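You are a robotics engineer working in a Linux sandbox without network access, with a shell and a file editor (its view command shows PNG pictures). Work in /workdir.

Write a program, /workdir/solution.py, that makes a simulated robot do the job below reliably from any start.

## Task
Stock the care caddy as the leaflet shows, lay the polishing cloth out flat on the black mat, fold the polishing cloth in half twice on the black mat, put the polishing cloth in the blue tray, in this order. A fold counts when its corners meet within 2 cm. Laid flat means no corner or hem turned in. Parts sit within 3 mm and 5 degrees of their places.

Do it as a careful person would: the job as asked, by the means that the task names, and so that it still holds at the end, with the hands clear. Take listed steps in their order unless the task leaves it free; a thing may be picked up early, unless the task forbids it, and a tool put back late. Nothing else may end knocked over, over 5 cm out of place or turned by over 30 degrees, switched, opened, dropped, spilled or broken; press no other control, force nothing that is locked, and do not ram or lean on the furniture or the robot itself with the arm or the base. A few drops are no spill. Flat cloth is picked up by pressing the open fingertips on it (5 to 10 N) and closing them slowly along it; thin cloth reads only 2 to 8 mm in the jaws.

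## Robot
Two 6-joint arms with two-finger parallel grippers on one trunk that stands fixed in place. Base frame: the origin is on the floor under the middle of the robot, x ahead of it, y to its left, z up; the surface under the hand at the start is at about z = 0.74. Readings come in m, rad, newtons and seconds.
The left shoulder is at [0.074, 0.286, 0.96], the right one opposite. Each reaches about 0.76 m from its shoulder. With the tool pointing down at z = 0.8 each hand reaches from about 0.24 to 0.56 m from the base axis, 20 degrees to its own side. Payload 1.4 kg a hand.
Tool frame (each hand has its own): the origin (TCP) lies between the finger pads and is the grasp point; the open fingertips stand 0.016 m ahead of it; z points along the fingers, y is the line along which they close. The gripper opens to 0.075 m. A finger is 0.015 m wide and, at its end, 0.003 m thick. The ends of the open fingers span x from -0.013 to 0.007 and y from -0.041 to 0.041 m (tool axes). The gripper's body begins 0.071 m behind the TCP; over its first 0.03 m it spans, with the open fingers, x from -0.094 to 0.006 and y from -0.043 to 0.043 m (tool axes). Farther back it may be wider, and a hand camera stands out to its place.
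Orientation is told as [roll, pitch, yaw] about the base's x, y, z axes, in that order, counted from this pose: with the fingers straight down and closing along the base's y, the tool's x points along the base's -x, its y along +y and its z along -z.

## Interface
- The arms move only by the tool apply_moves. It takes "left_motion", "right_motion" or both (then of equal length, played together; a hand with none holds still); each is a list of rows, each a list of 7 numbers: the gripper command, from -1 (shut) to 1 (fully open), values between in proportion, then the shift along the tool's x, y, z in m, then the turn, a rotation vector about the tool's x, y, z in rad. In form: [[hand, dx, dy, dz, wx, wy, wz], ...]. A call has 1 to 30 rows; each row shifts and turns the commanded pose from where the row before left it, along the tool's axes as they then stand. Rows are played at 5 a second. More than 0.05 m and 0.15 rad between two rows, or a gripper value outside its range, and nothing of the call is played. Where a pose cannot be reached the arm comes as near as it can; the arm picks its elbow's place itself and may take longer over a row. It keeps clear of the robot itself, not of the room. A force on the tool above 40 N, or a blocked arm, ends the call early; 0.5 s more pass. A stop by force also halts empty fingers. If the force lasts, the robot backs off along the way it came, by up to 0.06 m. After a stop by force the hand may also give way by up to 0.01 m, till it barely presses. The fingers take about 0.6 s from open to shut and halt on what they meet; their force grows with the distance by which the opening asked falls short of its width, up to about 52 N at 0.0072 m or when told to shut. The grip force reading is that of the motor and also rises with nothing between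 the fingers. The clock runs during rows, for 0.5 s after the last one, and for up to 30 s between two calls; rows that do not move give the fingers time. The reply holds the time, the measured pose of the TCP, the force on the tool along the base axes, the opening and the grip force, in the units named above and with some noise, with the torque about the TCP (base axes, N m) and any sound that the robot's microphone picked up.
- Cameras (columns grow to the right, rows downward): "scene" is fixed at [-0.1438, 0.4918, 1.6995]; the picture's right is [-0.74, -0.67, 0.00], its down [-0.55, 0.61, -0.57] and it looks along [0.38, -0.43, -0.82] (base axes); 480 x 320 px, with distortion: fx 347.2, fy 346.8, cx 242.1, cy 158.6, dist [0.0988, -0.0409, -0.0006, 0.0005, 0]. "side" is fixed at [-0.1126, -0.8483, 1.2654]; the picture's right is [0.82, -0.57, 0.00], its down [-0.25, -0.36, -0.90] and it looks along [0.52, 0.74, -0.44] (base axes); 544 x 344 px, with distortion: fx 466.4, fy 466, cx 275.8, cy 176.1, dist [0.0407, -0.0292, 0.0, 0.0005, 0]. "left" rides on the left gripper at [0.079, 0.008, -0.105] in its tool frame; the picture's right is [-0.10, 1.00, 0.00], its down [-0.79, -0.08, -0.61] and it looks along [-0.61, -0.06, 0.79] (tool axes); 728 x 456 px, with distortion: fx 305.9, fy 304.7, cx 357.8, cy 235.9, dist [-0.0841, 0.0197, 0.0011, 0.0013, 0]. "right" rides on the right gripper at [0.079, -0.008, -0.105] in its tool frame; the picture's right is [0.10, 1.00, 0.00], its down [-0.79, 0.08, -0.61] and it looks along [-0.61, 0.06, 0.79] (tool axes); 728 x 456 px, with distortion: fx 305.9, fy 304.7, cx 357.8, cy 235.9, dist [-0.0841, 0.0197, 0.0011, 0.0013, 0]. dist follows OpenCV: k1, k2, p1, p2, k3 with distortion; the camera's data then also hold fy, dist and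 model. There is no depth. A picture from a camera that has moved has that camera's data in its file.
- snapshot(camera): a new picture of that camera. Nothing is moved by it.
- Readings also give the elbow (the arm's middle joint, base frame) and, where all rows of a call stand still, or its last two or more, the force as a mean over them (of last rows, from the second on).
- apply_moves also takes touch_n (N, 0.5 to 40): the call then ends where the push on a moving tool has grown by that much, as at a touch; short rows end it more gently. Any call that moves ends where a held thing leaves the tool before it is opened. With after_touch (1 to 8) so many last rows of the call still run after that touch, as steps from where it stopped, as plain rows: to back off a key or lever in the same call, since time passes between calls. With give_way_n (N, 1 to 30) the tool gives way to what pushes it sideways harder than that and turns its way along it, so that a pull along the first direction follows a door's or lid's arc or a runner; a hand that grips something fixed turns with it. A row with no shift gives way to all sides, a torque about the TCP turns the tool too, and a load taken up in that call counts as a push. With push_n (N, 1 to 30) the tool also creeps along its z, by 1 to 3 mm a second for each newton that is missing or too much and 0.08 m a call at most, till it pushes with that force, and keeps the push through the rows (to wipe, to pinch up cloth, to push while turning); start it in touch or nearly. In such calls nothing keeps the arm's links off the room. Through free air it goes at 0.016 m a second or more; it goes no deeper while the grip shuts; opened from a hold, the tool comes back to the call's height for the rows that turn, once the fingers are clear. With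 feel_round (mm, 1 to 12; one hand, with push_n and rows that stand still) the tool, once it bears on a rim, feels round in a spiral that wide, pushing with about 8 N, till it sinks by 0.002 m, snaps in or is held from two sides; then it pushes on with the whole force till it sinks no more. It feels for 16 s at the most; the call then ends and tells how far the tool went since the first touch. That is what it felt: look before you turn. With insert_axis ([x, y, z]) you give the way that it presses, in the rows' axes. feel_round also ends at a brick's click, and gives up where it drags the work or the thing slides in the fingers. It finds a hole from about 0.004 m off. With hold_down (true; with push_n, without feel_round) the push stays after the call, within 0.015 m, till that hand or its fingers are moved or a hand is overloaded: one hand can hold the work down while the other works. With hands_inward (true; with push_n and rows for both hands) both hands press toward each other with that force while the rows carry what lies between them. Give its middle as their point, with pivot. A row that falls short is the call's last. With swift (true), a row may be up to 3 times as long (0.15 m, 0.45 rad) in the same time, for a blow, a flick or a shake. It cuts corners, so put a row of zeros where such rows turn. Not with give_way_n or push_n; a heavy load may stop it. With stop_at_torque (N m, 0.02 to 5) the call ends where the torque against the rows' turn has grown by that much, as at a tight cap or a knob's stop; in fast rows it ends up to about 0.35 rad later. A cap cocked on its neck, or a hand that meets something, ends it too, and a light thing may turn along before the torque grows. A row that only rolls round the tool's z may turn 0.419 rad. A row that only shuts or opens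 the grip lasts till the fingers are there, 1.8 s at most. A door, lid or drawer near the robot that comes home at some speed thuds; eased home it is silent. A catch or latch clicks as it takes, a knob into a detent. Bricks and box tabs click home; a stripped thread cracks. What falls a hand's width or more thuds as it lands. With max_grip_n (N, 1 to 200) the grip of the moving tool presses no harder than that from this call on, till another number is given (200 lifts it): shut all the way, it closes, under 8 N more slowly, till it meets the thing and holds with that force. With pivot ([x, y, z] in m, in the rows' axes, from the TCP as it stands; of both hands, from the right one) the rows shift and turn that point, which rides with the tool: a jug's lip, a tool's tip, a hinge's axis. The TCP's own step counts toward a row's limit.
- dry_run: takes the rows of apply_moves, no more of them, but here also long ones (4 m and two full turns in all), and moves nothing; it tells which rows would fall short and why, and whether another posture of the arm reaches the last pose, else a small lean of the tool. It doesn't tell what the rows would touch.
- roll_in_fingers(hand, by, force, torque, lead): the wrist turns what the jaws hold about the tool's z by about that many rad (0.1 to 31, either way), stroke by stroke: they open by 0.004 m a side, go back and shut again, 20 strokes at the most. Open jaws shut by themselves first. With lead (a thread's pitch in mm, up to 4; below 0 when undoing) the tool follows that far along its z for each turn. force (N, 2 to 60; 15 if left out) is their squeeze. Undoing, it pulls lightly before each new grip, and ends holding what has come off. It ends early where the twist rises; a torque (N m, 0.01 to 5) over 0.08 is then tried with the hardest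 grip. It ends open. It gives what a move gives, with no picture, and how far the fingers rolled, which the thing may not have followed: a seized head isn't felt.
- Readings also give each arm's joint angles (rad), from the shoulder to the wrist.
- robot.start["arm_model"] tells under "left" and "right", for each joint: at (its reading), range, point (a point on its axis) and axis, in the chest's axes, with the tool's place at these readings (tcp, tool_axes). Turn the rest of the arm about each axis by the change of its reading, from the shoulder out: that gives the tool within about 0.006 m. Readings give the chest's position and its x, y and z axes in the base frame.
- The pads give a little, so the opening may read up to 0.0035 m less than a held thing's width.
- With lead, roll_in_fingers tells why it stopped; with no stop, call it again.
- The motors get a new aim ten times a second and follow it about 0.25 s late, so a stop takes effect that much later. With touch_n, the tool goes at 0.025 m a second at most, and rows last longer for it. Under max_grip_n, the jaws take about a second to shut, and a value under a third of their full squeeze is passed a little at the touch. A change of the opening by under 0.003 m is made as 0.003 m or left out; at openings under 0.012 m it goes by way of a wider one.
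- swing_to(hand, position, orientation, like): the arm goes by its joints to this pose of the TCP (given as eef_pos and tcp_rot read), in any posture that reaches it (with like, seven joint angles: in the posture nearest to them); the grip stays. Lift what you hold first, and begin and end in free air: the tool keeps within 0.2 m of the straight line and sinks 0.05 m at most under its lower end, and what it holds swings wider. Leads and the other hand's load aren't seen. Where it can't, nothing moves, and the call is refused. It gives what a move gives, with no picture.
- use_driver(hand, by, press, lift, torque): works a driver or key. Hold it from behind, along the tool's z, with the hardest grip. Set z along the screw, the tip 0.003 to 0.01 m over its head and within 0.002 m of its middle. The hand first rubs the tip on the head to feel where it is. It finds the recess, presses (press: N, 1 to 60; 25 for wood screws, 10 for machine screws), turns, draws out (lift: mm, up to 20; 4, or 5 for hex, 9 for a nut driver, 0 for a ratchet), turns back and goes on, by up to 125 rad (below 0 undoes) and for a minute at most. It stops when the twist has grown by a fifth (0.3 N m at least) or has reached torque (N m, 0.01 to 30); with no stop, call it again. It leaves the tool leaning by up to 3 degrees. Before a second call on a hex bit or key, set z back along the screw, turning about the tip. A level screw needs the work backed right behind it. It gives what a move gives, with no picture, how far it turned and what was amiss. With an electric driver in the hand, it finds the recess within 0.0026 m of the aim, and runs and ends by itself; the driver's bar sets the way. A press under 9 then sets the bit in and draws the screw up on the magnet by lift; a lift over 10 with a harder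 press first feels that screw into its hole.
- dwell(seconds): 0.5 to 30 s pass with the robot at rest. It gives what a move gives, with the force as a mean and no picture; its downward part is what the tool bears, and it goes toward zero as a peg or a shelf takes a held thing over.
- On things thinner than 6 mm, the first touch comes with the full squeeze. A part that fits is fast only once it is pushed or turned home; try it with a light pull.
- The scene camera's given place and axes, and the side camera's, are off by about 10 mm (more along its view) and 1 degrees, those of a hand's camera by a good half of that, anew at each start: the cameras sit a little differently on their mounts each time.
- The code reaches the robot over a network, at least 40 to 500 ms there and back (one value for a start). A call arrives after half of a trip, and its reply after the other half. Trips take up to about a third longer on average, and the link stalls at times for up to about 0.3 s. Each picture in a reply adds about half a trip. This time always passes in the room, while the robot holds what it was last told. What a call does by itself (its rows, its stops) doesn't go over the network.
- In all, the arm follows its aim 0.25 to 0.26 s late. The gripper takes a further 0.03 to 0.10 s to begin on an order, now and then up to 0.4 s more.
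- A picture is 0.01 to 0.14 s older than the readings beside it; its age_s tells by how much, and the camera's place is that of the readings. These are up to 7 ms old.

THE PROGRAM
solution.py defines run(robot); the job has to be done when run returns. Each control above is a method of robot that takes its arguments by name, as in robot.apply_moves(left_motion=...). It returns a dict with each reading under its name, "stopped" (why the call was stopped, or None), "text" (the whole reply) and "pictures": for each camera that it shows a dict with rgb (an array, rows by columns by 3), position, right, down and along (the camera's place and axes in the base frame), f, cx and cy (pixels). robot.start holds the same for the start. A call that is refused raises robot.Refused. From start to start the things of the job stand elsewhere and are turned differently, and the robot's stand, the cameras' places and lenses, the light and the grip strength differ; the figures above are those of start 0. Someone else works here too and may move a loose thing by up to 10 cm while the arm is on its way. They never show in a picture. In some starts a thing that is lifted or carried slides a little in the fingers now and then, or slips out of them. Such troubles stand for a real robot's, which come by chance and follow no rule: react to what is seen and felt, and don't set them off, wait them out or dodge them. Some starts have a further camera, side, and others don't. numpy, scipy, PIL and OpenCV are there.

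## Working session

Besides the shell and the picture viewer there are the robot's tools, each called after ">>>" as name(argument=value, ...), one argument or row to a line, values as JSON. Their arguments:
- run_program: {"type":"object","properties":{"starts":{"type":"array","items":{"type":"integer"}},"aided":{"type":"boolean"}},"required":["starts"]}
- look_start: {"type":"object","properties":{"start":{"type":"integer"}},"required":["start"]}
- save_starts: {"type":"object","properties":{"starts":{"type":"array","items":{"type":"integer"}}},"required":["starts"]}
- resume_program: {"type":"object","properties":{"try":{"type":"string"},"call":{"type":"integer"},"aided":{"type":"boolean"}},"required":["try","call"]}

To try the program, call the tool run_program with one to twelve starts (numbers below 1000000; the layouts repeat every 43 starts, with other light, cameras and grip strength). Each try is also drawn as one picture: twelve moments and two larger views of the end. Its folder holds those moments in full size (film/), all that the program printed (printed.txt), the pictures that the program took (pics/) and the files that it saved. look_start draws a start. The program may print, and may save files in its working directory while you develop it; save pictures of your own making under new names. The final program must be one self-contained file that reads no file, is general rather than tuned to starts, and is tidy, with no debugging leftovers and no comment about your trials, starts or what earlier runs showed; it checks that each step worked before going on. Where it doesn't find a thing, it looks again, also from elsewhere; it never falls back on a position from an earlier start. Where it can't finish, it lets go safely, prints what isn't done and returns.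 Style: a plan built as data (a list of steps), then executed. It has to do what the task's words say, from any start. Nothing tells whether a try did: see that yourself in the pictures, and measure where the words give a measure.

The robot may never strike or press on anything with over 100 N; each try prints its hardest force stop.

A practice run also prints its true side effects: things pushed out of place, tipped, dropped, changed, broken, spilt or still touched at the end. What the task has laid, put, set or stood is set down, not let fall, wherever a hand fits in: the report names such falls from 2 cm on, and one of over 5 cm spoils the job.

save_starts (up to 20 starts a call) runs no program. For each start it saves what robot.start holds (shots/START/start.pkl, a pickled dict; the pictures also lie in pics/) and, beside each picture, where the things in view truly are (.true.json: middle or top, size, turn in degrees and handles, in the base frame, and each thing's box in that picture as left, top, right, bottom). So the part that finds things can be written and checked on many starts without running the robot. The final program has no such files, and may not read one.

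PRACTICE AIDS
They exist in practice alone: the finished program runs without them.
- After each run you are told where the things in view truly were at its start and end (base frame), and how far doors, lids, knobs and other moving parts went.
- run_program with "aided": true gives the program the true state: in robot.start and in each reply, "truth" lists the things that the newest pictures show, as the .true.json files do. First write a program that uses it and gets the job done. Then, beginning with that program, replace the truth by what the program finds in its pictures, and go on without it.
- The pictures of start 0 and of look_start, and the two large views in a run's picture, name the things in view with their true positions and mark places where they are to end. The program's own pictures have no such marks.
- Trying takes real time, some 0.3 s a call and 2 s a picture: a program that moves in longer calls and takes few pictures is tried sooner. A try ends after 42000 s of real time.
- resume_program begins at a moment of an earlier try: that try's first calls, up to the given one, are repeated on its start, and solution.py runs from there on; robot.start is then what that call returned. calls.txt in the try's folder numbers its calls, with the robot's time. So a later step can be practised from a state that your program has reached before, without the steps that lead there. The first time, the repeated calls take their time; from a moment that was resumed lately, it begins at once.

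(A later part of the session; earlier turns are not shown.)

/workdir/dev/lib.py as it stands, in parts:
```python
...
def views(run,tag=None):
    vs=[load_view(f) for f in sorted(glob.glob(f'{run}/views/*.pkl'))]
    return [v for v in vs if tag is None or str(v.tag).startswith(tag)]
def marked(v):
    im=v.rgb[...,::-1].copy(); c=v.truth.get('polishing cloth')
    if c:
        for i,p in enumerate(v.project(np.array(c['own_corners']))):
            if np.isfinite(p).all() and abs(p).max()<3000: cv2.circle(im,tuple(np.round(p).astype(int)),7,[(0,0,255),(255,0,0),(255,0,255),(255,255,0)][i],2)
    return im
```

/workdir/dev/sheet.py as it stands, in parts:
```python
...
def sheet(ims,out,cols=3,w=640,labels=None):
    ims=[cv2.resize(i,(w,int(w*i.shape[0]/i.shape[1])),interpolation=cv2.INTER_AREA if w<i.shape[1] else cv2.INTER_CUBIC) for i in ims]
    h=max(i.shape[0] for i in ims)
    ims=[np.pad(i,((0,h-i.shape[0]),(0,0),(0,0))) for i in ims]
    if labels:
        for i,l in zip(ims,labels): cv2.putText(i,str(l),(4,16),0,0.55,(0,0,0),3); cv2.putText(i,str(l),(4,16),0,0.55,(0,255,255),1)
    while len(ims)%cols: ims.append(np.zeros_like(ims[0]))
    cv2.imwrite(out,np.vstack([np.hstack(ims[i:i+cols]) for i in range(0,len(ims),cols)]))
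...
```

```bash
cd /workdir && cat dev/x_cloth2.py dev/lib.py dev/fake.py dev/sheet.py
```

```text
def corners(): return np.array(TR()['own_corners'])
def report(c, t):
    k = corners(); say(t, 'L', tips_of(c.pose('left')), c.hands['left'].width, 'R', tips_of(c.pose('right')), c.hands['right'].width, k.tolist(), TR()['lies_open'])
def at_tips(pose):
    return shifted(pose, pose[:3,3]-tips_of(pose))
def table_pose(c, side, p, yaw=None):
    r = c.radial(side, p)
    turn = 0 if yaw is None else wrap(yaw - r, math.pi)
    for t in (turn, turn*0.7, turn*0.4, 0):
        for lean in np.radians(np.arange(0, 46, 5)):
            X = at_tips(frame(tool_axes(r+t, lean), p))
            if c.reaches(side, X) and c.reaches(side, shifted(X, [0,0,0.05])) and c.reaches(side, shifted(X, [0,0,-0.015])): return X
    raise Trouble('unreach')
def pinch(c, side, p, yaw=None, width=0.05, z=MAT_Z):
    G = table_pose(c, side, [p[0], p[1], z], yaw)
    c.move({side: shifted(G, [0,0,0.05])}, {side: grip_for(width)})
    c.move({side: shifted(G, [0,0,0.012])})
    c.move({side: shifted(G, [0,0,-0.012])}, speed=0.025, touch_n=5)
    say('touch', tips_of(c.pose(side)), tips_of(G), c.hands[side].force)
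    c.set_grips({side: -1}, 4)
    c.shift({side: [0,0,0.05]}, speed=0.12)
def park(c, side):
    h = c.hands[side]; return c.stance(side, [0.27, c.mat.place[1]+h.sign*0.25, 1.0], 0.1)
def overview(c, sides=SIDES):
    m = c.mat.place
    c.move({s: c.stance(s, [m[0]-0.07, m[1]+c.hands[s].sign*0.13, 1.05], 0.2) for s in sides}, {s: -1 for s in sides}, rest=1)
    return [c.look(s) for s in sides]
def air_pose(c, side, p, lean=75, turn=0):
    for l in (lean, lean-10, lean-20, lean-30):
        X = frame(tool_axes(c.radial(side, p)+turn, math.radians(l)), p)
        if c.reaches(side, X) and c.reaches(side, shifted(X, -0.06*X[:3,2])): return X
    raise Trouble('air')
def air_grasp(c, side, i):
    for back in (0.07, -0.002):
        k = corners(); p = k[i] + 0.018*unit(tips_of(c.pose(other(side))) - k[i]); G = air_pose(c, side, p)
        c.move({side: shifted(G, -back*G[:3,2])}, {side: 1}, speed=0.2 if back > 0 else 0.08, rest=1); tag('approach'); c.look(side)
    c.set_grips({side: -1}); report(c, 'air grasp')
def other(side): return SIDES[1-SIDES.index(side)]
def lay_one(c, side, m, d):
    a = np.r_[m[:2], 0]
    pts = [a - 0.10*d + [0,0,1.12], a + 0.0*d + [0,0,1.02], a + 0.10*d + [0,0,0.88], a + 0.17*d + [0,0,0.775]]
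    c.move({side: [c.stance(side, p) for p in pts]}, speed=0.18)
    c.set_grips({side: grip_for(0.04)}); c.shift({side: [0,0,0.08]})
def experiment(c, mode):
    L, R = c.hands['left'], c.hands['right']; m = c.mat.place
    k = corners(); mid = np.array(TR()['centre']); p = k[1] + 0.025*unit((mid-k[1])*[1,1,0])
    c.move({'left': c.stance('left', [p[0]-0.1, p[1], 0.92]), 'right': park(c, 'right')}); tag('heap'); c.look('left')
    pinch(c, 'left', p, None, 0.06, TABLE_Z); report(c, 'picked')
    hx = max(m[0], 0.44)
    if mode == 'table':
        c.move({'left': [c.stance('left', [p[0]-0.06, p[1], 0.95]), c.stance('left', [m[0]+0.05, m[1]+0.05, 1.14])]}); side = 'left'
        for n in range(3):
            sg = c.hands[side].sign
            lay_one(c, side, m, unit([-0.6, sg*0.8, 0])); tag('kite'); overview(c); report(c, 'kite')
            if n == 2: break
            k = corners(); held = int(np.argmin(np.linalg.norm(k[:,:2] - (m[:2] + 0.17*unit([-0.6, sg*0.8])), axis=1)))
            i = 1 ^ 2 if False else int(np.argmax(np.linalg.norm(k-k[held], axis=1)))
            side = other(side); u = unit((np.array(TR()['centre'])-k[i])*[1,1,0])
            c.move({other(side): park(c, other(side))})
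            pinch(c, side, k[i]+0.02*u, heading(u)); report(c, 'picked %d' % i)
            c.move({side: [c.stance(side, [k[i][0]-0.03, k[i][1], 0.95]), c.stance(side, [m[0]+0.04, m[1], 1.14])]}, rest=2); report(c, 'hung')
        return
    c.move({'left': [c.stance('left', [p[0]-0.06, p[1], 0.95]), c.stance('left', [hx, m[1]+0.02, 1.2], 1.1)]}, rest=3); report(c, 'hung')
    def study(holder):
        s = other(holder); base = c.pose(holder); hp = base[:3,3]
        for turn in (-0.7, 0, 0.7):
            r = c.radial(s, hp); eye = hp*[1,1,0] - 0.24*level(r) + [0,0,1.0]
            V = c.stance(s, eye, math.radians(55))
            H = frame(rot([0,0,turn]) @ base[:3,:3], hp)
            goals = {s: V}
            if c.reaches(holder, H): goals[holder] = H
            c.move(goals, {s: 1}, rest=3); tag('hang'); c.look(s); report(c, 'turn')
        c.move({holder: base}, rest=2)
    study('left')
    i = int(np.argmin(corners()[:,2])); air_grasp(c, 'right', i)
    c.move({'left': shifted(c.pose('left'), [0,0,-0.08])}); c.set_grips({'left': 1})
    c.move({'left': c.stance('left', [0.28, m[1]+0.28, 1.08], 0.7)})
    c.move({'right': c.stance('right', [hx, m[1]-0.02, 1.2], 1.1)}, rest=3); report(c, 'hung2')
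    study('right')
    k = corners(); order = np.argsort(-k[:,2]); j = min(order[1:3], key=lambda j: np.linalg.norm(k[j,:2]-L.arm.base))
    air_grasp(c, 'left', j)
    def both(x, z, half, lean):
        out = {}
        for s, h in c.hands.items():
            for l in np.radians(np.arange(lean, 91, 5)):
                X = at_tips(frame(tool_axes(-h.sign*0.45, l), [x, m[1]+h.sign*half, z]))
                if c.reaches(s, X): out[s] = X; break
        return out
    c.move(both(hx, 1.08, 0.10, 45), rest=2); report(c, 'curtain'); tag('curtain')
    for cam in ('scene', 'side'): c.rig.picture(cam)
    steps = [both(m[0]+0.10, 1.02, 0.105, 30), both(m[0]+0.02, 0.93, 0.105, 20), both(m[0]-0.06, 0.83, 0.105, 20), both(m[0]-0.125, 0.765, 0.105, 20)]
    c.move({s: [g[s] for g in steps] for s in SIDES}, speed=0.15); report(c, 'laid'); tag('laid'); c.look('left'); c.look('right')
    c.set_grips({s: grip_for(0.03) for s in SIDES}); c.shift({s: [-0.01,0,0.07] for s in SIDES})
    tag('flat'); overview(c); report(c, 'flat')
def run(robot):
    robot = Spy(robot); c = Cell(robot); tag('survey')
    c.survey(); say('mat', c.mat.place, TR('black mat')['top'], len(c.calibration.sightings), np.degrees(c.arms['left'].errors[:6]), np.degrees(c.arms['right'].errors[:6]))
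    n = int(os.getcwd().split('start')[-1])
    try: experiment(c, 'table' if n % 43 >= 8 else 'air')
    except Exception: say(traceback.format_exc())
import sys,pickle,glob,json,os
_ns={}
for f in sorted(glob.glob('/workdir/src/*.py')): exec(compile(open(f).read(),f,'exec'),globals())
sys.path.insert(0,'/workdir/dev')
from sheet import sheet
np.set_printoptions(precision=4,suppress=True,linewidth=160)
def start(s): return pickle.load(open(f'/workdir/shots/{s}/start.pkl','rb'))
def truth(s):
    th={}
    for f in glob.glob(f'/workdir/shots/{s}/pics/*.true.json'):
        for t in json.load(open(f))['things']: th[t['name']]=t
    return th
STARTS=sorted(int(x) for x in os.listdir('/workdir/shots'))
def zoom(im,x0,y0,x1,y1,k=3,step=20,gain=1.0):
    c=cv2.resize(np.clip(im[y0:y1,x0:x1]*gain,0,255).astype(np.uint8),None,fx=k,fy=k,interpolation=cv2.INTER_CUBIC)
    for x in range(-(-x0//step)*step,x1,step):
        X=int((x-x0+.5)*k); cv2.line(c,(X,0),(X,8),(0,0,255)); cv2.putText(c,str(x),(X-12,20),0,0.38,(0,0,255))
        for y in range(-(-y0//step)*step,y1,step): cv2.circle(c,(X,int((y-y0+.5)*k)),1,(0,0,255),-1)
    for y in range(-(-y0//step)*step,y1,step):
        Y=int((y-y0+.5)*k); cv2.putText(c,str(y),(0,Y+4),0,0.38,(0,0,255))
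    return c
def load_view(f):
    d=pickle.load(open(f,'rb')); v=View.__new__(View); v.__dict__.update(d); v.images={}
    v.rgb=cv2.imdecode(d['png'],1); v.hidden=np.unpackbits(d['hid'])[:v.height*v.width].reshape(v.height,v.width)>0
    return v
def views(run,tag=None):
    vs=[load_view(f) for f in sorted(glob.glob(f'{run}/views/*.pkl'))]
    return [v for v in vs if tag is None or str(v.tag).startswith(tag)]
def marked(v):
    im=v.rgb[...,::-1].copy(); c=v.truth.get('polishing cloth')
    if c:
        for i,p in enumerate(v.project(np.array(c['own_corners']))):
            if np.isfinite(p).all() and abs(p).max()<3000: cv2.circle(im,tuple(np.round(p).astype(int)),7,[(0,0,255),(255,0,0),(255,0,255),(255,255,0)][i],2)
    return im
"""kinematic stand-in for the robot, to catch slips in the code before a real run"""
import sys,pickle,json,glob,os,numpy as np,importlib.util
s=int(sys.argv[1]); os.makedirs(f'/tmp/fake/start{s}',exist_ok=True); os.chdir(f'/tmp/fake/start{s}')
sp=importlib.util.spec_from_file_location('solution','/workdir/solution.py'); S=importlib.util.module_from_spec(sp); sys.modules['solution']=S; sp.loader.exec_module(S)
st=pickle.load(open(f'/workdir/shots/{s}/start.pkl','rb')); th={}
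for f in glob.glob(f'/workdir/shots/{s}/pics/*.true.json'):
    for t in json.load(open(f))['things']: th[t['name']]=t
st['truth']=list(th.values())
class R:
    Refused=RuntimeError; start=st
    def __init__(s):
        s.K={k:S.Kinematics(st,k) for k in S.SIDES}; s.p={k:s.K[k].tool for k in S.SIDES}; s.q={k:s.K[k].at for k in S.SIDES}; s.r=dict(st); s.t=0
    def apply_moves(s,**kw):
        for k in S.SIDES:
            for row in kw.get(k+'_motion',[]):
                assert np.linalg.norm(row[1:4])<=0.05 and np.linalg.norm(row[4:])<=0.15 and abs(row[0])<=1,row
                s.p[k]=s.p[k]@S.nudge(np.array(row[1:])); q=s.K[k].solve(s.p[k],s.q[k],0)
                if q is None: print('unreachable row',k,s.p[k][:3,3].round(2))
                else: s.q[k]=q
                s.r[k+'_gripper_width']=max(0.003,(row[0]+1)/2*0.075)
            s.r[k+'_eef_pos']=s.p[k][:3,3]; s.r[k+'_tcp_rot']=S.Rotation.from_matrix(s.p[k][:3,:3]@S.FINGERS_DOWN).as_euler('xyz'); s.r[k+'_joint angles']=np.insert(s.q[k],2,0)
        s.t+=0.6+0.2*max(len(v) for k,v in kw.items() if 'motion' in k); s.r['t']=round(s.t,1); s.r.pop('arm_model',None)
        return dict(s.r)
    def snapshot(s,camera): return dict(pictures={camera:st['pictures'][camera]},stopped=None)
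S.run(R()); print(open('log.txt').read()[-int(sys.argv[2]) if len(sys.argv)>2 else -1200:])
import sys,cv2,numpy as np,glob,os
def sheet(ims,out,cols=3,w=640,labels=None):
    ims=[cv2.resize(i,(w,int(w*i.shape[0]/i.shape[1])),interpolation=cv2.INTER_AREA if w<i.shape[1] else cv2.INTER_CUBIC) for i in ims]
    h=max(i.shape[0] for i in ims)
    ims=[np.pad(i,((0,h-i.shape[0]),(0,0),(0,0))) for i in ims]
    if labels:
        for i,l in zip(ims,labels): cv2.putText(i,str(l),(4,16),0,0.55,(0,0,0),3); cv2.putText(i,str(l),(4,16),0,0.55,(0,255,255),1)
    while len(ims)%cols: ims.append(np.zeros_like(ims[0]))
    cv2.imwrite(out,np.vstack([np.hstack(ims[i:i+cols]) for i in range(0,len(ims),cols)]))
if __name__=='__main__':
    cols,w=int(sys.argv[1]),int(sys.argv[2]); fs=sys.argv[3:]
    sheet([cv2.imread(f) for f in fs],'/workdir/view/a.png',cols,w,[f.split('/')[-3][-8:]+' '+os.path.basename(f)[:-4] if f.count('/')>1 else f for f in fs])
```

>>> run_program(
  starts=[0,1,2,3,4,5,8,9,10],
  aided=true,
)

```text
start 0: the program ran to its end; ended at 77 s after 59 calls; force stops 0; side effects: ck cloth is still touched; picture: runs/008_start0/film.png
truly, at the start (base frame, m): floor oil bottle middle [0.245, -0.443, 0.79], turned -50.0 degrees; beeswax jar middle [0.261, -0.24, 0.76], turned -5.0 degrees; felt buffer middle [0.305, -0.36, 0.764], turned 150.0 degrees; light stain pot middle [0.306, -0.436, 0.763], turned -168.0 degrees; dark stain pot middle [0.224, -0.334, 0.763], turned -3.0 degrees; polishing cloth middle [0.533, 0.367, 0.763], its own corners [[0.502, 0.348, 0.741], [0.568, 0.28, 0.741], [0.49, 0.31, 0.763], [0.569, 0.472, 0.741]], 20% lying open; black mat top [0.353, 0.03, 0.744], turned -90.0 degrees; tray top [0.276, 0.393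, 0.744], turned -92.0 degrees; care caddy middle [0.423, -0.295, 0.753], turned -90.0 degrees; leaflet middle [0.667, -0.212, 0.873], turned -90.0 degrees; blue tray middle [0.276, 0.393, 0.75], turned -92.0 degrees; yellow plug middle [0.33, -0.58, 0.747], turned -90.0 degrees
truly, at the end (base frame, m): floor oil bottle middle [0.245, -0.443, 0.79], turned -50.0 degrees; beeswax jar middle [0.261, -0.24, 0.76], turned -5.0 degrees; felt buffer middle [0.305, -0.36, 0.764], turned 150.0 degrees; light stain pot middle [0.306, -0.436, 0.763], turned -168.0 degrees; dark stain pot middle [0.224, -0.334, 0.763], turned -3.0 degrees; polishing cloth middle [0.345, -0.04, 1.046], its own corners [[0.287, -0.089, 1.007], [0.306, -0.022, 1.154], [0.298, -0.009, 0.887], [0.372, -0.072, 0.983]], 13% lying open; black mat top [0.353, 0.03, 0.744], turned -90.0 degrees; tray top [0.276, 0.393, 0.744], turned -92.0 degrees; care caddy middle [0.423, -0.295, 0.753], turned -90.0 degrees; blue tray middle [0.276, 0.393, 0.75], turned -92.0 degrees

start 1: the program ran to its end; ended at 87 s after 59 calls; force stops 0; side effects: none; picture: runs/008_start1/film.png
truly, at the start (base frame, m): floor oil bottle middle [0.496, -0.47, 0.79], turned -82.0 degrees; beeswax jar middle [0.398, -0.307, 0.76], turned -86.0 degrees; felt buffer middle [0.374, -0.43, 0.764], turned 149.0 degrees; light stain pot middle [0.309, -0.308, 0.763], turned 63.0 degrees; dark stain pot middle [0.312, -0.244, 0.763], turned -3.0 degrees; polishing cloth middle [0.656, 0.312, 0.762], its own corners [[0.618, 0.295, 0.741], [0.689, 0.221, 0.741], [0.615, 0.256, 0.757], [0.686, 0.434, 0.741]], 21% lying open; black mat top [0.453, -0.02, 0.744], turned -90.0 degrees; tray top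 [0.409, 0.331, 0.744], turned -96.0 degrees; yellow lead middle [0.331, -0.66, 0.743]; yellow plug middle [0.43, -0.63, 0.747], turned -90.0 degrees; blue tray middle [0.409, 0.331, 0.75], turned -96.0 degrees; yellow plug middle [0.43, -0.69, 0.747], turned -90.0 degrees; care caddy middle [0.523, -0.345, 0.753], turned -90.0 degrees; gypsum cube middle [0.523, -0.698, 0.775], turned -90.0 degrees; red plug middle [0.43, -0.774, 0.747], turned -90.0 degrees; cement cube middle [0.523, -0.776, 0.775], turned -90.0 degrees
truly, at the end (base frame, m): floor oil bottle middle [0.496, -0.47, 0.79], turned -82.0 degrees; beeswax jar middle [0.398, -0.307, 0.76], turned -86.0 degrees; felt buffer middle [0.374, -0.43, 0.764], turned 149.0 degrees; light stain pot middle [0.309, -0.308, 0.763], turned 63.0 degrees; dark stain pot middle [0.312, -0.244, 0.763], turned -3.0 degrees; polishing cloth middle [0.351, 0.03, 0.77], its own corners [[0.455, 0.075, 0.746], [0.277, 0.095, 0.746], [0.318, 0.074, 0.764], [0.378, -0.118, 0.745]], 30% lying open; black mat top [0.453, -0.02, 0.744], turned -90.0 degrees; tray top [0.409, 0.331, 0.744], turned -96.0 degrees; blue tray middle [0.409, 0.331, 0.75], turned -96.0 degrees; care caddy middle [0.523, -0.345, 0.753], turned -90.0 degrees

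start 2: the program ran to its end; ended at 100 s after 59 calls; force stops 0; side effects: none; picture: runs/008_start2/film.png
truly, at the start (base frame, m): floor oil bottle middle [0.287, -0.136, 0.79], turned -171.0 degrees; beeswax jar middle [0.266, -0.22, 0.76], turned -117.0 degrees; felt buffer middle [0.222, -0.304, 0.764], turned -170.0 degrees; light stain pot middle [0.348, -0.331, 0.763], turned 10.0 degrees; dark stain pot middle [0.208, -0.112, 0.763], turned 158.0 degrees; polishing cloth middle [0.549, 0.512, 0.766], its own corners [[0.507, 0.484, 0.741], [0.568, 0.4, 0.741], [0.494, 0.47, 0.759], [0.601, 0.571, 0.741]], 20% lying open; black mat top [0.353, 0.13, 0.744], turned -90.0 degrees; tray top [0.284, 0.485, 0.744], turned -99.0 degrees; care caddy middle [0.423, -0.195, 0.753], turned -90.0 degrees; blue tray middle [0.284, 0.485, 0.75], turned -99.0 degrees; leaflet middle [0.664, -0.119, 0.873], turned -91.0 degrees
truly, at the end (base frame, m): floor oil bottle middle [0.287, -0.136, 0.79], turned -171.0 degrees; beeswax jar middle [0.266, -0.22, 0.76], turned -117.0 degrees; felt buffer middle [0.222, -0.304, 0.764], turned -170.0 degrees; light stain pot middle [0.348, -0.331, 0.763], turned 10.0 degrees; dark stain pot middle [0.208, -0.112, 0.763], turned 158.0 degrees; polishing cloth middle [0.348, 0.057, 0.76], its own corners [[0.439, 0.078, 0.745], [0.424, 0.079, 0.745], [0.346, -0.005, 0.753], [0.233, 0.004, 0.746]], 26% lying open; black mat top [0.353, 0.13, 0.744], turned -90.0 degrees; tray top [0.284, 0.485, 0.744], turned -99.0 degrees; blue tray middle [0.284, 0.485, 0.75], turned -99.0 degrees; care caddy middle [0.423, -0.195, 0.753], turned -90.0 degrees

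start 3: the program ran to its end; ended at 103 s after 59 calls; force stops 0; side effects: none; picture: runs/008_start3/film.png
truly, at the start (base frame, m): floor oil bottle middle [0.404, -0.382, 0.79], turned 58.0 degrees; beeswax jar middle [0.401, -0.254, 0.76], turned -99.0 degrees; felt buffer middle [0.393, -0.475, 0.764], turned -170.0 degrees; light stain pot middle [0.322, -0.268, 0.763], turned 163.0 degrees; dark stain pot middle [0.312, -0.328, 0.763], turned -30.0 degrees; polishing cloth middle [0.616, 0.365, 0.762], its own corners [[0.574, 0.357, 0.741], [0.579, 0.265, 0.741], [0.554, 0.365, 0.775], [0.708, 0.442, 0.741]], 21% lying open; black mat top [0.453, 0.03, 0.744], turned -90.0 degrees; tray top [0.393, 0.389, 0.744], turned -86.0 degrees; care caddy middle [0.523, -0.295, 0.753], turned -90.0 degrees; blue tray middle [0.393, 0.389, 0.75], turned -86.0 degrees; yellow plug middle [0.43, -0.58, 0.747], turned -90.0 degrees
truly, at the end (base frame, m): floor oil bottle middle [0.404, -0.382, 0.79], turned 58.0 degrees; beeswax jar middle [0.401, -0.254, 0.76], turned -99.0 degrees; felt buffer middle [0.393, -0.475, 0.764], turned -170.0 degrees; light stain pot middle [0.322, -0.268, 0.763], turned 163.0 degrees; dark stain pot middle [0.312, -0.328, 0.763], turned -30.0 degrees; polishing cloth middle [0.504, -0.05, 0.758], its own corners [[0.429, -0.103, 0.756], [0.541, -0.067, 0.748], [0.549, -0.074, 0.745], [0.335, -0.066, 0.752]], 34% lying open; black mat top [0.453, 0.03, 0.744], turned -90.0 degrees; tray top [0.393, 0.389, 0.744], turned -86.0 degrees; care caddy middle [0.523, -0.295, 0.753], turned -90.0 degrees; blue tray middle [0.393, 0.389, 0.75], turned -86.0 degrees; leaflet middle [0.767, -0.142, 0.873],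 turned -103.0 degrees

start 4: the program ran to its end; ended at 90 s after 59 calls; force stops 0; side effects: none; picture: runs/008_start4/film.png
truly, at the start (base frame, m): floor oil bottle middle [0.307, -0.371, 0.79], turned -9.0 degrees; beeswax jar middle [0.217, -0.405, 0.76], turned -30.0 degrees; felt buffer middle [0.242, -0.295, 0.764], turned 134.0 degrees; light stain pot middle [0.311, -0.217, 0.763], turned -86.0 degrees; dark stain pot middle [0.202, -0.18, 0.763], turned -34.0 degrees; polishing cloth middle [0.54, 0.347, 0.757], its own corners [[0.495, 0.348, 0.741], [0.536, 0.25, 0.741], [0.476, 0.334, 0.753], [0.635, 0.452, 0.742]], 24% lying open; black mat top [0.353, 0.03, 0.744], turned -90.0 degrees; tray top [0.282, 0.381, 0.744], turned -91.0 degrees; care caddy middle [0.423, -0.295, 0.753], turned -90.0 degrees; blue tray middle [0.282, 0.381, 0.75], turned -91.0 degrees; leaflet middle [0.706, -0.135, 0.873], turned -89.0 degrees
truly, at the end (base frame, m): floor oil bottle middle [0.307, -0.371, 0.79], turned -9.0 degrees; beeswax jar middle [0.217, -0.405, 0.76], turned -30.0 degrees; felt buffer middle [0.242, -0.295, 0.764], turned 134.0 degrees; light stain pot middle [0.311, -0.217, 0.763], turned -86.0 degrees; dark stain pot middle [0.202, -0.18, 0.763], turned -34.0 degrees; polishing cloth middle [0.268, 0.063, 0.761], its own corners [[0.219, 0.127, 0.756], [0.204, 0.144, 0.745], [0.385, 0.032, 0.745], [0.319, -0.086, 0.745]], 36% lying open; black mat top [0.353, 0.03, 0.744], turned -90.0 degrees; tray top [0.282, 0.381, 0.744], turned -91.0 degrees; blue tray middle [0.282, 0.381, 0.75], turned -91.0 degrees; care caddy middle [0.423, -0.295, 0.753], turned -90.0 degrees

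start 5: the program ran to its end; ended at 105 s after 59 calls; force stops 1, the hardest at 50 N; side effects: none; picture: runs/008_start5/film.png
truly, at the start (base frame, m): floor oil bottle middle [0.219, -0.456, 0.79], turned -174.0 degrees; beeswax jar middle [0.288, -0.432, 0.76], turned 9.0 degrees; felt buffer middle [0.3, -0.551, 0.764], turned -9.0 degrees; light stain pot middle [0.24, -0.352, 0.763], turned -49.0 degrees; dark stain pot middle [0.279, -0.297, 0.763], turned -172.0 degrees; polishing cloth middle [0.47, 0.301, 0.76], its own corners [[0.431, 0.285, 0.741], [0.487, 0.192, 0.741], [0.421, 0.252, 0.747], [0.538, 0.385, 0.743]], 22% lying open; black mat top [0.353, -0.07, 0.744], turned -90.0 degrees; tray top [0.283, 0.285, 0.744], turned -92.0 degrees; care caddy middle [0.423, -0.395, 0.753], turned -90.0 degrees; blue tray middle [0.283, 0.285, 0.75], turned -92.0 degrees; leaflet middle [0.679, -0.193, 0.873], turned -100.0 degrees
truly, at the end (base frame, m): floor oil bottle middle [0.219, -0.456, 0.79], turned -174.0 degrees; beeswax jar middle [0.288, -0.432, 0.76], turned 9.0 degrees; felt buffer middle [0.3, -0.551, 0.764], turned -9.0 degrees; light stain pot middle [0.24, -0.352, 0.763], turned -49.0 degrees; dark stain pot middle [0.279, -0.297, 0.763], turned -172.0 degrees; polishing cloth middle [0.445, -0.076, 0.761], its own corners [[0.519, -0.115, 0.755], [0.503, -0.1, 0.771], [0.552, -0.061, 0.741], [0.379, -0.027, 0.746]], 19% lying open; black mat top [0.353, -0.07, 0.744], turned -90.0 degrees; tray top [0.283, 0.285, 0.744], turned -92.0 degrees; blue tray middle [0.283, 0.285, 0.75], turned -92.0 degrees; care caddy middle [0.423, -0.395, 0.753], turned -90.0 degrees; leaflet middle [0.679, -0.193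, 0.873], turned -100.0 degrees

start 8: the program ran to its end; ended at 84 s after 52 calls; force stops 0; side effects: none; picture: runs/008_start8/film.png
truly, at the start (base frame, m): floor oil bottle middle [0.314, -0.403, 0.79], turned -117.0 degrees; beeswax jar middle [0.422, -0.539, 0.76], turned 117.0 degrees; felt buffer middle [0.393, -0.356, 0.764], turned 5.0 degrees; light stain pot middle [0.314, -0.329, 0.763], turned 89.0 degrees; dark stain pot middle [0.355, -0.461, 0.763], turned -173.0 degrees; polishing cloth middle [0.61, 0.236, 0.764], its own corners [[0.577, 0.231, 0.741], [0.613, 0.154, 0.741], [0.541, 0.197, 0.779], [0.698, 0.308, 0.741]], 18% lying open; black mat top [0.453, -0.07, 0.744], turned -90.0 degrees; tray top [0.41, 0.253, 0.744], turned -87.0 degrees; care caddy middle [0.523, -0.395, 0.753], turned -90.0 degrees; blue tray middle [0.41, 0.253, 0.75], turned -87.0 degrees
truly, at the end (base frame, m): floor oil bottle middle [0.314, -0.403, 0.79], turned -117.0 degrees; beeswax jar middle [0.422, -0.539, 0.76], turned 117.0 degrees; felt buffer middle [0.393, -0.356, 0.764], turned 5.0 degrees; light stain pot middle [0.314, -0.329, 0.763], turned 89.0 degrees; dark stain pot middle [0.355, -0.461, 0.763], turned -173.0 degrees; polishing cloth middle [0.38, 0.047, 0.755], its own corners [[0.434, -0.007, 0.751], [0.408, -0.011, 0.747], [0.456, -0.03, 0.756], [0.382, 0.043, 0.75]], 22% lying open; black mat top [0.453, -0.07, 0.744], turned -90.0 degrees; tray top [0.41, 0.253, 0.744], turned -87.0 degrees; blue tray middle [0.41, 0.253, 0.75], turned -87.0 degrees; care caddy middle [0.523, -0.395, 0.753], turned -90.0 degrees

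start 9: the program ran to its end; ended at 101 s after 52 calls; force stops 0; side effects: none; picture: runs/008_start9/film.png
truly, at the start (base frame, m): floor oil bottle middle [0.324, -0.547, 0.79], turned -156.0 degrees; beeswax jar middle [0.315, -0.471, 0.76], turned 107.0 degrees; felt buffer middle [0.333, -0.379, 0.764], turned -130.0 degrees; light stain pot middle [0.252, -0.58, 0.763], turned 94.0 degrees; dark stain pot middle [0.256, -0.387, 0.763], turned 142.0 degrees; polishing cloth middle [0.548, 0.21, 0.762], its own corners [[0.517, 0.223, 0.741], [0.555, 0.114, 0.741], [0.501, 0.158, 0.741], [0.605, 0.262, 0.741]], 19% lying open; black mat top [0.403, -0.12, 0.744], turned -90.0 degrees; tray top [0.329, 0.221, 0.744], turned -88.0 degrees; care caddy middle [0.473, -0.445, 0.753], turned -90.0 degrees; blue tray middle [0.329, 0.221, 0.75], turned -88.0 degrees
truly, at the end (base frame, m): floor oil bottle middle [0.324, -0.547, 0.79], turned -156.0 degrees; beeswax jar middle [0.315, -0.471, 0.76], turned 107.0 degrees; felt buffer middle [0.333, -0.379, 0.764], turned -130.0 degrees; light stain pot middle [0.252, -0.58, 0.763], turned 94.0 degrees; dark stain pot middle [0.256, -0.387, 0.763], turned 142.0 degrees; polishing cloth middle [0.279, -0.009, 0.763], its own corners [[0.351, -0.022, 0.747], [0.266, -0.027, 0.775], [0.309, 0.105, 0.741], [0.295, -0.042, 0.745]], 23% lying open; black mat top [0.403, -0.12, 0.744], turned -90.0 degrees; tray top [0.329, 0.221, 0.744], turned -88.0 degrees; blue tray middle [0.329, 0.221, 0.75], turned -88.0 degrees; care caddy middle [0.473, -0.445, 0.753], turned -90.0 degrees

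start 10: the program ran to its end; ended at 92 s after 52 calls; force stops 0; side effects: none; picture: runs/008_start10/film.png
truly, at the start (base frame, m): floor oil bottle middle [0.415, -0.574, 0.79], turned 154.0 degrees; beeswax jar middle [0.33, -0.544, 0.76], turned 46.0 degrees; felt buffer middle [0.315, -0.364, 0.764], turned -82.0 degrees; light stain pot middle [0.391, -0.47, 0.763], turned 41.0 degrees; dark stain pot middle [0.294, -0.432, 0.763], turned -51.0 degrees; polishing cloth middle [0.607, 0.242, 0.761], its own corners [[0.564, 0.253, 0.741], [0.574, 0.16, 0.741], [0.548, 0.187, 0.785], [0.707, 0.316, 0.741]], 24% lying open; black mat top [0.453, -0.12, 0.744], turned -90.0 degrees; tray top [0.402, 0.21, 0.744], turned -79.0 degrees; blue tray middle [0.402, 0.21, 0.75], turned -79.0 degrees; yellow lead middle [0.331, -0.76, 0.743]; yellow plug middle [0.43, -0.73, 0.747], turned -90.0 degrees; care caddy middle [0.523, -0.445, 0.753], turned -90.0 degrees; yellow plug middle [0.43, -0.79, 0.747], turned -90.0 degrees
truly, at the end (base frame, m): floor oil bottle middle [0.415, -0.574, 0.79], turned 154.0 degrees; beeswax jar middle [0.33, -0.544, 0.76], turned 46.0 degrees; felt buffer middle [0.315, -0.364, 0.764], turned -82.0 degrees; light stain pot middle [0.391, -0.47, 0.763], turned 41.0 degrees; dark stain pot middle [0.294, -0.432, 0.763], turned -51.0 degrees; polishing cloth middle [0.449, -0.113, 0.761], its own corners [[0.474, -0.237, 0.764], [0.47, -0.108, 0.745], [0.357, 0.022, 0.752], [0.491, -0.16, 0.745]], 29% lying open; black mat top [0.453, -0.12, 0.744], turned -90.0 degrees; tray top [0.402, 0.21, 0.744], turned -79.0 degrees; blue tray middle [0.402, 0.21, 0.75], turned -79.0 degrees; care caddy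 middle [0.523, -0.445, 0.753], turned -90.0 degrees
```

```bash
cd /workdir; for s in 0 1 4; do echo == $s; cut -c1-330 runs/008_start$s/log.txt; done; for s in 2 3 5 8 9 10; do grep mat runs/008_start$s/log.txt | head -1; done
```

```text
== 0
[12 t12.2 r30] mat [ 0.343  0.029 -0.021] [0.353, 0.03, 0.744] 10 [ 1.202 -1.155  0.09   1.213  1.861  1.438] [-0.352 -0.132 -0.081  3.794  0.456 -0.843]
[17 t19.8 r57]    note apply_moves {'touch_n': 5} {'stopped': "stopped in row 3 (left hand): the force on the tool changed by as much as was asked; the commanded pose now lies on the row's line, as far along as the tool got", 'stopped in row 3 (left hand)': "the force on the tool changed by as much as was asked; the commanded po
[17 t19.8 r58] touch [0.557 0.302 0.751] [0.559 0.303 0.74 ] [0.  0.5 1.2]
[19 t23.0 r86] picked L [0.563 0.304 0.813] 0.0024 R [ 0.267 -0.222  0.984] 0.075 [[0.506, 0.345, 0.741], [0.552, 0.251, 0.741], [0.518, 0.317, 0.827], [0.573, 0.469, 0.741]] 0.24
[20 t27.3 r117] hung L [0.451 0.045 1.194] 0.0024 R [ 0.267 -0.222  0.984] 0.075 [[0.507, 0.089, 0.876], [0.43, 0.04, 1.005], [0.413, 0.035, 1.17], [0.432, 0.1, 0.945]] 0.13
[22 t30.3 r139] turn L [0.445 0.041 1.198] 0.0024 R [ 0.272 -0.103  0.99 ] 0.075 [[0.495, 0.025, 0.873], [0.443, 0.057, 1.007], [0.413, 0.067, 1.174], [0.437, 0.111, 0.95]] 0.11
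[24 t33.1 r156] turn L [0.449 0.043 1.193] 0.0024 R [ 0.271 -0.103  0.989] 0.075 [[0.5, 0.057, 0.866], [0.438, 0.052, 1.002], [0.411, 0.034, 1.169], [0.408, 0.094, 0.945]] 0.12
[26 t35.9 r173] turn L [0.452 0.051 1.198] 0.0024 R [ 0.272 -0.103  0.989] 0.075 [[0.48, 0.082, 0.87], [0.437, 0.038, 1.008], [0.432, 0.01, 1.173], [0.39, 0.058, 0.948]] 0.11
[32 t44.2 r225] air grasp L [0.451 0.047 1.192] 0.0024 R [0.509 0.075 0.88 ] 0.0321 [[0.505, 0.071, 0.868], [0.434, 0.05, 1.001], [0.414, 0.033, 1.17], [0.415, 0.067, 0.943]] 0.11
[36 t52.3 r284] hung2 L [0.288 0.31  1.071] 0.0747 R [0.452 0.018 1.19 ] 0.0321 [[0.446, 0.008, 1.177], [0.395, -0.002, 1.335], [0.355, -0.028, 1.288], [0.434, 0.055, 1.201]] 0.18
[38 t54.9 r303] turn L [0.261 0.15  0.991] 0.0747 R [0.452 0.018 1.19 ] 0.0321 [[0.446, 0.008, 1.177], [0.395, -0.002, 1.335], [0.355, -0.028, 1.288], [0.434, 0.055, 1.201]] 0.18
[40 t56.5 r315] turn L [0.261 0.148 0.992] 0.0747 R [0.454 0.018 1.184] 0.0321 [[0.449, 0.009, 1.171], [0.399, -0.002, 1.33], [0.359, -0.028, 1.283], [0.437, 0.055, 1.195]] 0.18
[42 t58.0 r327] turn L [0.261 0.148 0.991] 0.0747 R [0.454 0.018 1.184] 0.0321 [[0.449, 0.009, 1.171], [0.399, -0.002, 1.33], [0.359, -0.028, 1.283], [0.437, 0.055, 1.195]] 0.18
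[46 t63.4 r370]    note apply_moves {} {'left hand out of reach, approached as far as the arm can': 'row 3 (row 3: the arm would meet the other arm; short by 0.006 m and 0.0 rad)'}
[48 t65.0 r385]    note apply_moves {} {'left hand out of reach, approached as far as the arm can': 'row 1 (row 1: the arm would meet the other arm; short by 0.004 m and 0.017 rad)'}
[48 t65.0 r385] air grasp L [ 0.359 -0.013  1.273] 0.0012 R [0.457 0.015 1.184] 0.0321 [[0.453, 0.005, 1.17], [0.404, -0.006, 1.329], [0.373, -0.024, 1.279], [0.448, 0.055, 1.195]] 0.17
[49 t67.5 r412] curtain L [0.438 0.125 1.082] 0.0012 R [ 0.437 -0.069  1.079] 0.0321 [[0.428, -0.068, 1.078], [0.421, -0.04, 1.208], [0.458, 0.112, 1.09], [0.522, -0.072, 1.07]] 0.2
[52 t71.8 r454]    note apply_moves {} {'left hand out of reach, approached as far as the arm can': "row 17 (row 17: the arm would meet the robot's body; short by 0.02 m and 0.0 rad)", 'right hand out of reach, approached as far as the arm can': "row 17 (row 17: the arm would meet the robot's body; short by 0.022 m and 0.0 rad)"
[52 t71.8 r454] laid L [0.239 0.13  0.781] 0.0012 R [ 0.23  -0.079  0.781] 0.0321 [[0.245, -0.071, 0.761], [0.268, -0.033, 0.903], [0.262, 0.119, 0.783], [0.336, -0.065, 0.745]] 0.19
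[55 t73.0 r468]    note apply_moves {} {'left hand out of reach, approached as far as the arm can': "row 1 (row 1: the arm would meet the robot's body; short by 0.006 m and 0.017 rad)", 'right hand out of reach, approached as far as the arm can': "row 1 (row 1: the arm would meet the robot's body; short by 0.007 m and 0.017 rad)
[59 t76.1 r494] flat L [0.271 0.158 1.029] 0.0 R [ 0.272 -0.1    1.032] 0.0321 [[0.286, -0.088, 1.007], [0.306, -0.022, 1.154], [0.299, -0.011, 0.887], [0.371, -0.073, 0.983]] 0.13
== 1
[12 t12.6 r30] mat [ 0.459 -0.024 -0.013] [0.453, -0.02, 0.744] 10 [-0.277 -1.22  -0.2   -1.322 -1.509  0.252] [-0.095  0.393 -1.816  1.282  2.034  2.112]
[17 t20.9 r57] touch [0.69  0.245 0.746] [0.68  0.245 0.74 ] [-1.3 -0.5  4.2]
[19 t29.6 r134] picked L [0.678 0.249 0.77 ] 0.0062 R [ 0.269 -0.274  0.983] 0.075 [[0.604, 0.283, 0.743], [0.68, 0.251, 0.765], [0.597, 0.259, 0.787], [0.696, 0.424, 0.744]] 0.21
[20 t34.1 r178] hung L [ 0.471 -0.012  1.184] 0.0037 R [ 0.269 -0.275  0.983] 0.075 [[0.428, 0.019, 1.127], [0.474, -0.019, 1.183], [0.509, -0.037, 1.001], [0.447, -0.023, 0.97]] 0.09
[22 t37.4 r203] turn L [ 0.471 -0.012  1.184] 0.0037 R [ 0.276 -0.14   0.989] 0.075 [[0.429, 0.019, 1.127], [0.474, -0.019, 1.183], [0.512, -0.036, 1.001], [0.451, -0.018, 0.969]] 0.09
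[24 t39.3 r217] turn L [ 0.473 -0.01   1.183] 0.0037 R [ 0.277 -0.139  0.989] 0.075 [[0.429, 0.019, 1.126], [0.474, -0.019, 1.182], [0.512, -0.036, 1.001], [0.451, -0.018, 0.969]] 0.09
[26 t41.0 r231] turn L [ 0.473 -0.01   1.182] 0.0037 R [ 0.277 -0.139  0.989] 0.075 [[0.429, 0.019, 1.126], [0.474, -0.019, 1.182], [0.512, -0.035, 1.0], [0.451, -0.017, 0.968]] 0.09
[32 t48.9 r285] air grasp L [ 0.472 -0.011  1.182] 0.0037 R [ 0.469 -0.007  0.98 ] 0.0025 [[0.429, 0.018, 1.124], [0.474, -0.019, 1.181], [0.514, -0.034, 1.0], [0.451, -0.011, 0.972]] 0.09
[36 t56.4 r331] hung2 L [0.288 0.254 1.068] 0.075 R [ 0.471 -0.037  1.187] 0.0025 [[0.458, -0.086, 1.009], [0.455, 0.031, 0.874], [0.48, -0.016, 0.965], [0.453, -0.038, 1.182]] 0.15
[38 t59.1 r350] turn L [0.285 0.106 0.987] 0.075 R [ 0.472 -0.044  1.186] 0.0025 [[0.434, -0.07, 1.005], [0.507, 0.013, 0.873], [0.487, -0.039, 0.964], [0.454, -0.036, 1.182]] 0.15
[40 t62.1 r372] turn L [0.286 0.106 0.987] 0.075 R [ 0.472 -0.037  1.184] 0.0025 [[0.449, -0.072, 1.002], [0.473, 0.03, 0.869], [0.484, -0.025, 0.96], [0.456, -0.039, 1.179]] 0.14
[42 t65.0 r394] turn L [0.286 0.105 0.986] 0.075 R [ 0.465 -0.032  1.188] 0.0025 [[0.476, -0.068, 1.007], [0.428, 0.025, 0.874], [0.472, -0.007, 0.965], [0.458, -0.039, 1.184]] 0.14
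[48 t74.2 r455] air grasp L [ 0.496 -0.032  0.973] 0.0028 R [ 0.469 -0.035  1.184] 0.0025 [[0.469, -0.103, 1.009], [0.429, 0.012, 0.876], [0.49, -0.029, 0.962], [0.454, -0.038, 1.179]] 0.1
[49 t76.5 r476] curtain L [0.456 0.073 1.078] 0.0028 R [ 0.458 -0.117  1.084] 0.0025 [[0.484, 0.076, 0.983], [0.373, 0.096, 1.018], [0.447, 0.072, 1.068], [0.441, -0.117, 1.083]] 0.18
[52 t81.1 r514] laid L [0.334 0.075 0.769] 0.0028 R [ 0.339 -0.121  0.77 ] 0.0025 [[0.455, 0.076, 0.746], [0.278, 0.097, 0.745], [0.321, 0.081, 0.76], [0.323, -0.127, 0.775]] 0.27
[59 t86.0 r541] flat L [0.389 0.105 1.037] 0.0 R [ 0.389 -0.156  1.036] 0.0 [[0.455, 0.075, 0.746], [0.277, 0.095, 0.746], [0.318, 0.074, 0.764], [0.378, -0.118, 0.745]] 0.3
== 4
[12 t12.3 r29] mat [ 0.359  0.032 -0.008] [0.353, 0.03, 0.744] 10 [ 0.31  -0.826 -0.547 -0.657  1.984  1.589] [-0.207 -0.55  -0.825 -0.139 -0.444  2.283]
[17 t20.7 r57]    note apply_moves {'touch_n': 5} {'stopped': "stopped in row 5 (left hand): the force on the tool changed by as much as was asked; the commanded pose now lies on the row's line, as far along as the tool got", 'stopped in row 5 (left hand)': "the force on the tool changed by as much as was asked; the commanded po
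[17 t20.7 r57] touch [0.533 0.274 0.75 ] [0.537 0.275 0.74 ] [ 0.2 -0.9  0.8]
[19 t29.2 r124] picked L [0.532 0.276 0.793] 0.0059 R [ 0.27  -0.218  0.984] 0.0749 [[0.502, 0.332, 0.741], [0.535, 0.251, 0.776], [0.472, 0.31, 0.76], [0.623, 0.453, 0.742]] 0.25
[20 t33.4 r160] hung L [0.451 0.046 1.196] 0.0036 R [ 0.27  -0.218  0.984] 0.0749 [[0.459, 0.005, 1.046], [0.456, 0.016, 1.19], [0.427, 0.078, 1.128], [0.502, -0.043, 0.97]] 0.11
[22 t36.5 r186] turn L [0.445 0.042 1.198] 0.0036 R [ 0.275 -0.099  0.989] 0.0749 [[0.425, 0.006, 1.048], [0.433, 0.013, 1.193], [0.448, 0.08, 1.132], [0.42, -0.045, 0.969]] 0.11
[24 t39.3 r208] turn L [0.449 0.045 1.194] 0.0033 R [ 0.275 -0.099  0.99 ] 0.0749 [[0.454, 0.009, 1.043], [0.454, 0.014, 1.189], [0.424, 0.076, 1.129], [0.482, -0.035, 0.964]] 0.1
[26 t42.1 r229] turn L [0.453 0.053 1.199] 0.0033 R [ 0.274 -0.1    0.99 ] 0.0749 [[0.469, 0.031, 1.046], [0.471, 0.033, 1.193], [0.408, 0.06, 1.132], [0.527, 0.019, 0.969]] 0.11
[32 t54.3 r317] air grasp L [0.452 0.048 1.193] 0.0033 R [ 0.502 -0.012  0.974] 0.002 [[0.449, 0.012, 1.041], [0.457, 0.017, 1.188], [0.423, 0.077, 1.128], [0.475, -0.028, 0.965]] 0.1
[36 t61.6 r361] hung2 L [0.287 0.311 1.069] 0.0749 R [0.45  0.023 1.192] 0.002 [[0.435, 0.024, 1.023], [0.449, 0.058, 0.931], [0.431, -0.005, 1.033], [0.425, 0.008, 1.188]] 0.15
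[38 t64.3 r379] turn L [0.258 0.151 0.994] 0.0749 R [0.45  0.023 1.192] 0.002 [[0.44, 0.021, 1.023], [0.441, 0.062, 0.931], [0.425, -0.009, 1.034], [0.425, 0.008, 1.188]] 0.15
[40 t65.9 r391] turn L [0.258 0.151 0.992] 0.0749 R [0.45  0.022 1.193] 0.002 [[0.438, 0.022, 1.024], [0.443, 0.063, 0.931], [0.422, -0.006, 1.035], [0.424, 0.009, 1.188]] 0.15
[42 t67.5 r403] turn L [0.258 0.151 0.99 ] 0.0749 R [0.45  0.022 1.193] 0.002 [[0.438, 0.022, 1.024], [0.442, 0.064, 0.932], [0.423, -0.008, 1.035], [0.424, 0.009, 1.189]] 0.15
[48 t78.5 r485] air grasp L [0.455 0.011 1.036] 0.0033 R [0.451 0.022 1.193] 0.002 [[0.428, 0.02, 1.025], [0.453, 0.01, 0.936], [0.465, -0.005, 1.031], [0.425, 0.008, 1.189]] 0.1
[49 t80.8 r506] curtain L [0.436 0.122 1.078] 0.0033 R [ 0.44  -0.058  1.083] 0.002 [[0.411, 0.127, 1.085], [0.397, 0.143, 0.99], [0.47, 0.044, 0.937], [0.413, -0.067, 1.087]] 0.14
[52 t85.0 r541]    note apply_moves {} {'left hand out of reach, approached as far as the arm can': "row 16 (row 16: the arm would meet the robot's body; short by 0.017 m and 0.0 rad)", 'right hand out of reach, approached as far as the arm can': "row 16 (row 16: the arm would meet the robot's body; short by 0.022 m and 0.0 rad)
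[52 t85.0 r541] laid L [0.251 0.123 0.781] 0.0033 R [ 0.26  -0.056  0.789] 0.002 [[0.23, 0.131, 0.795], [0.204, 0.146, 0.745], [0.382, 0.032, 0.745], [0.237, -0.07, 0.801]] 0.29
[55 t86.7 r554]    note apply_moves {} {'left hand out of reach, approached as far as the arm can': "row 1 (row 1: the arm would meet the robot's body; short by 0.005 m and 0.017 rad)", 'right hand out of reach, approached as far as the arm can': "row 1 (row 1: the arm would meet the robot's body; short by 0.006 m and 0.017 rad)
[59 t89.8 r568] flat L [0.289 0.164 1.029] 0.0 R [ 0.288 -0.097  1.031] 0.0 [[0.219, 0.127, 0.756], [0.204, 0.144, 0.745], [0.385, 0.032, 0.745], [0.319, -0.086, 0.745]] 0.36
[12 t16.3 r33] mat [0.348 0.132 0.017] [0.353, 0.13, 0.744] 10 [-0.909 -0.432 -0.535  1.943 -0.44   0.633] [ 1.283 -1.033  0.08  -0.913  1.09  -2.334]
[12 t15.5 r32] mat [ 0.466  0.025 -0.02 ] [0.453, 0.03, 0.744] 10 [-0.129 -0.897 -1.088 -2.615 -0.461  1.418] [-1.173 -0.568 -1.214 -0.474 -0.69   0.99 ]
[12 t16.9 r36] mat [ 0.366 -0.066  0.011] [0.353, -0.07, 0.744] 10 [ 0.142 -0.28  -0.964 -1.38   2.45   0.024] [ 0.604 -0.607 -1.243 -2.261 -0.311 -3.194]
[12 t11.9 r32] mat [ 0.455 -0.073 -0.01 ] [0.453, -0.07, 0.744] 10 [ 0.012 -0.371 -0.338  0.489  0.203  2.489] [-0.566 -0.601 -0.802  0.795  0.383  1.583]
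[12 t15.4 r36] mat [ 0.4   -0.119  0.005] [0.403, -0.12, 0.744] 10 [ 0.693 -0.427 -0.66   1.056  1.494 -1.142] [ 0.749 -0.471 -0.894  1.247  1.388 -0.838]
[12 t12.8 r28] mat [ 0.448 -0.124 -0.008] [0.453, -0.12, 0.744] 10 [ 0.541 -0.111 -0.544  1.585  0.835  1.796] [-0.658  0.323 -1.203  3.174 -0.47  -3.777]
```

View /workdir/runs/008_start4/film.png

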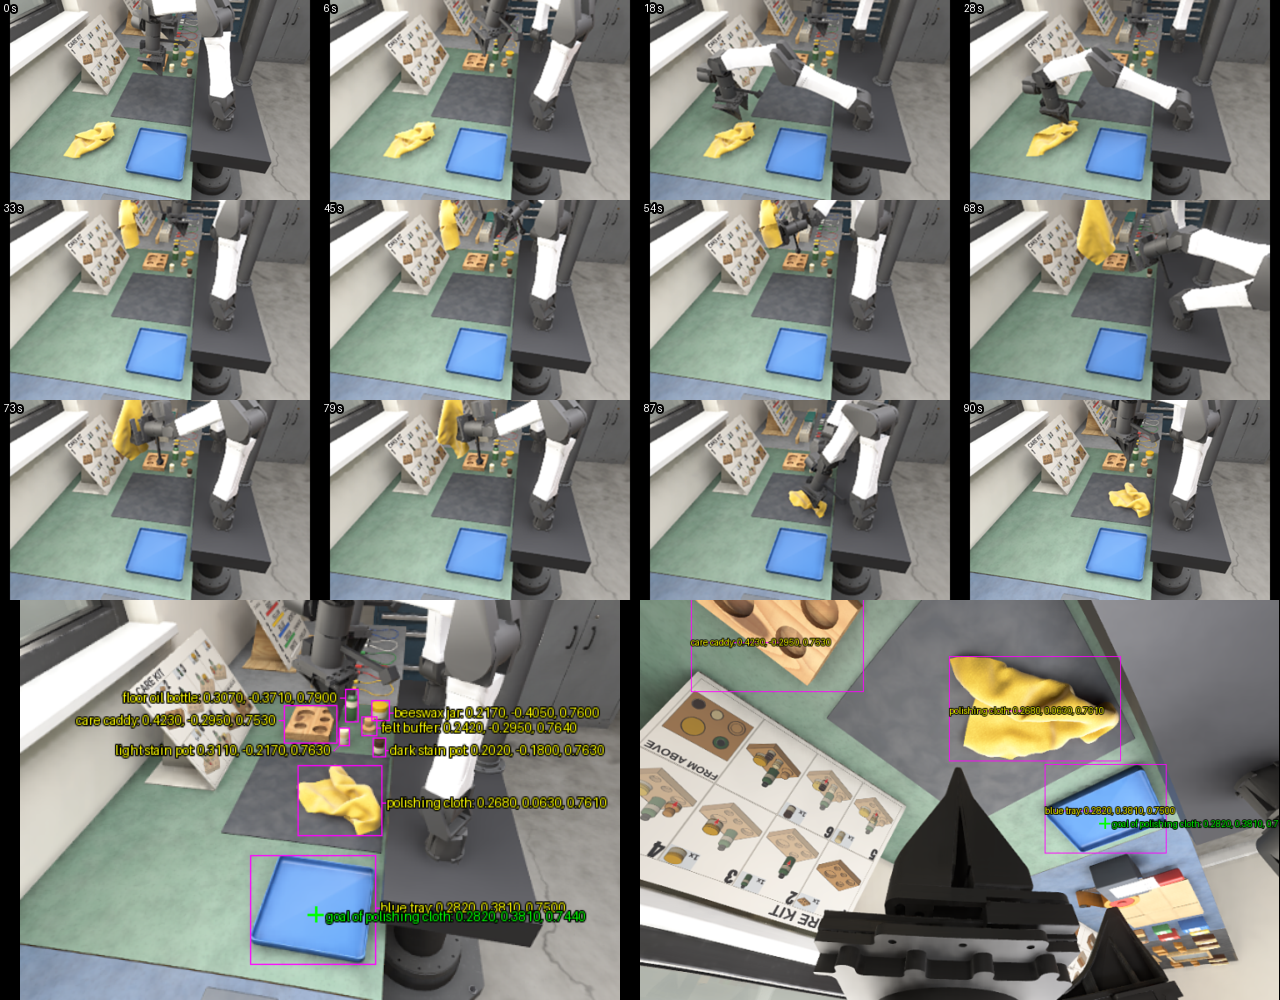

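```bash
cd /workdir && cat > /tmp/a.py <<'E'
from lib import *
ims=[];lab=[]
for s in (1,4,2,3):
    for v in views(f'runs/008_start{s}'):
        if v.tag in ('hang',): ims.append(marked(v)); lab.append(f'{s} {v.name} {v.tag}')
sheet(ims[:18],'view/a.png',3,520,lab)
E
PYTHONPATH=dev python3 /tmp/a.py
```

```text
Traceback (most recent call last):
  File "/tmp/a.py", line 1, in <module>
    from lib import *
  File "/workdir/dev/lib.py", line 3, in <module>
    for f in sorted(glob.glob('/workdir/src/*.py')): exec(compile(open(f).read(),f,'exec'),globals())
                                                     ~~~~^^^^^^^^^^^^^^^^^^^^^^^^^^^^^^^^^^^^^^^^^^^^
  File "/workdir/src/a_base.py", line 3, in <module>
    import cv2
ModuleNotFoundError: No module named 'cv2'
```

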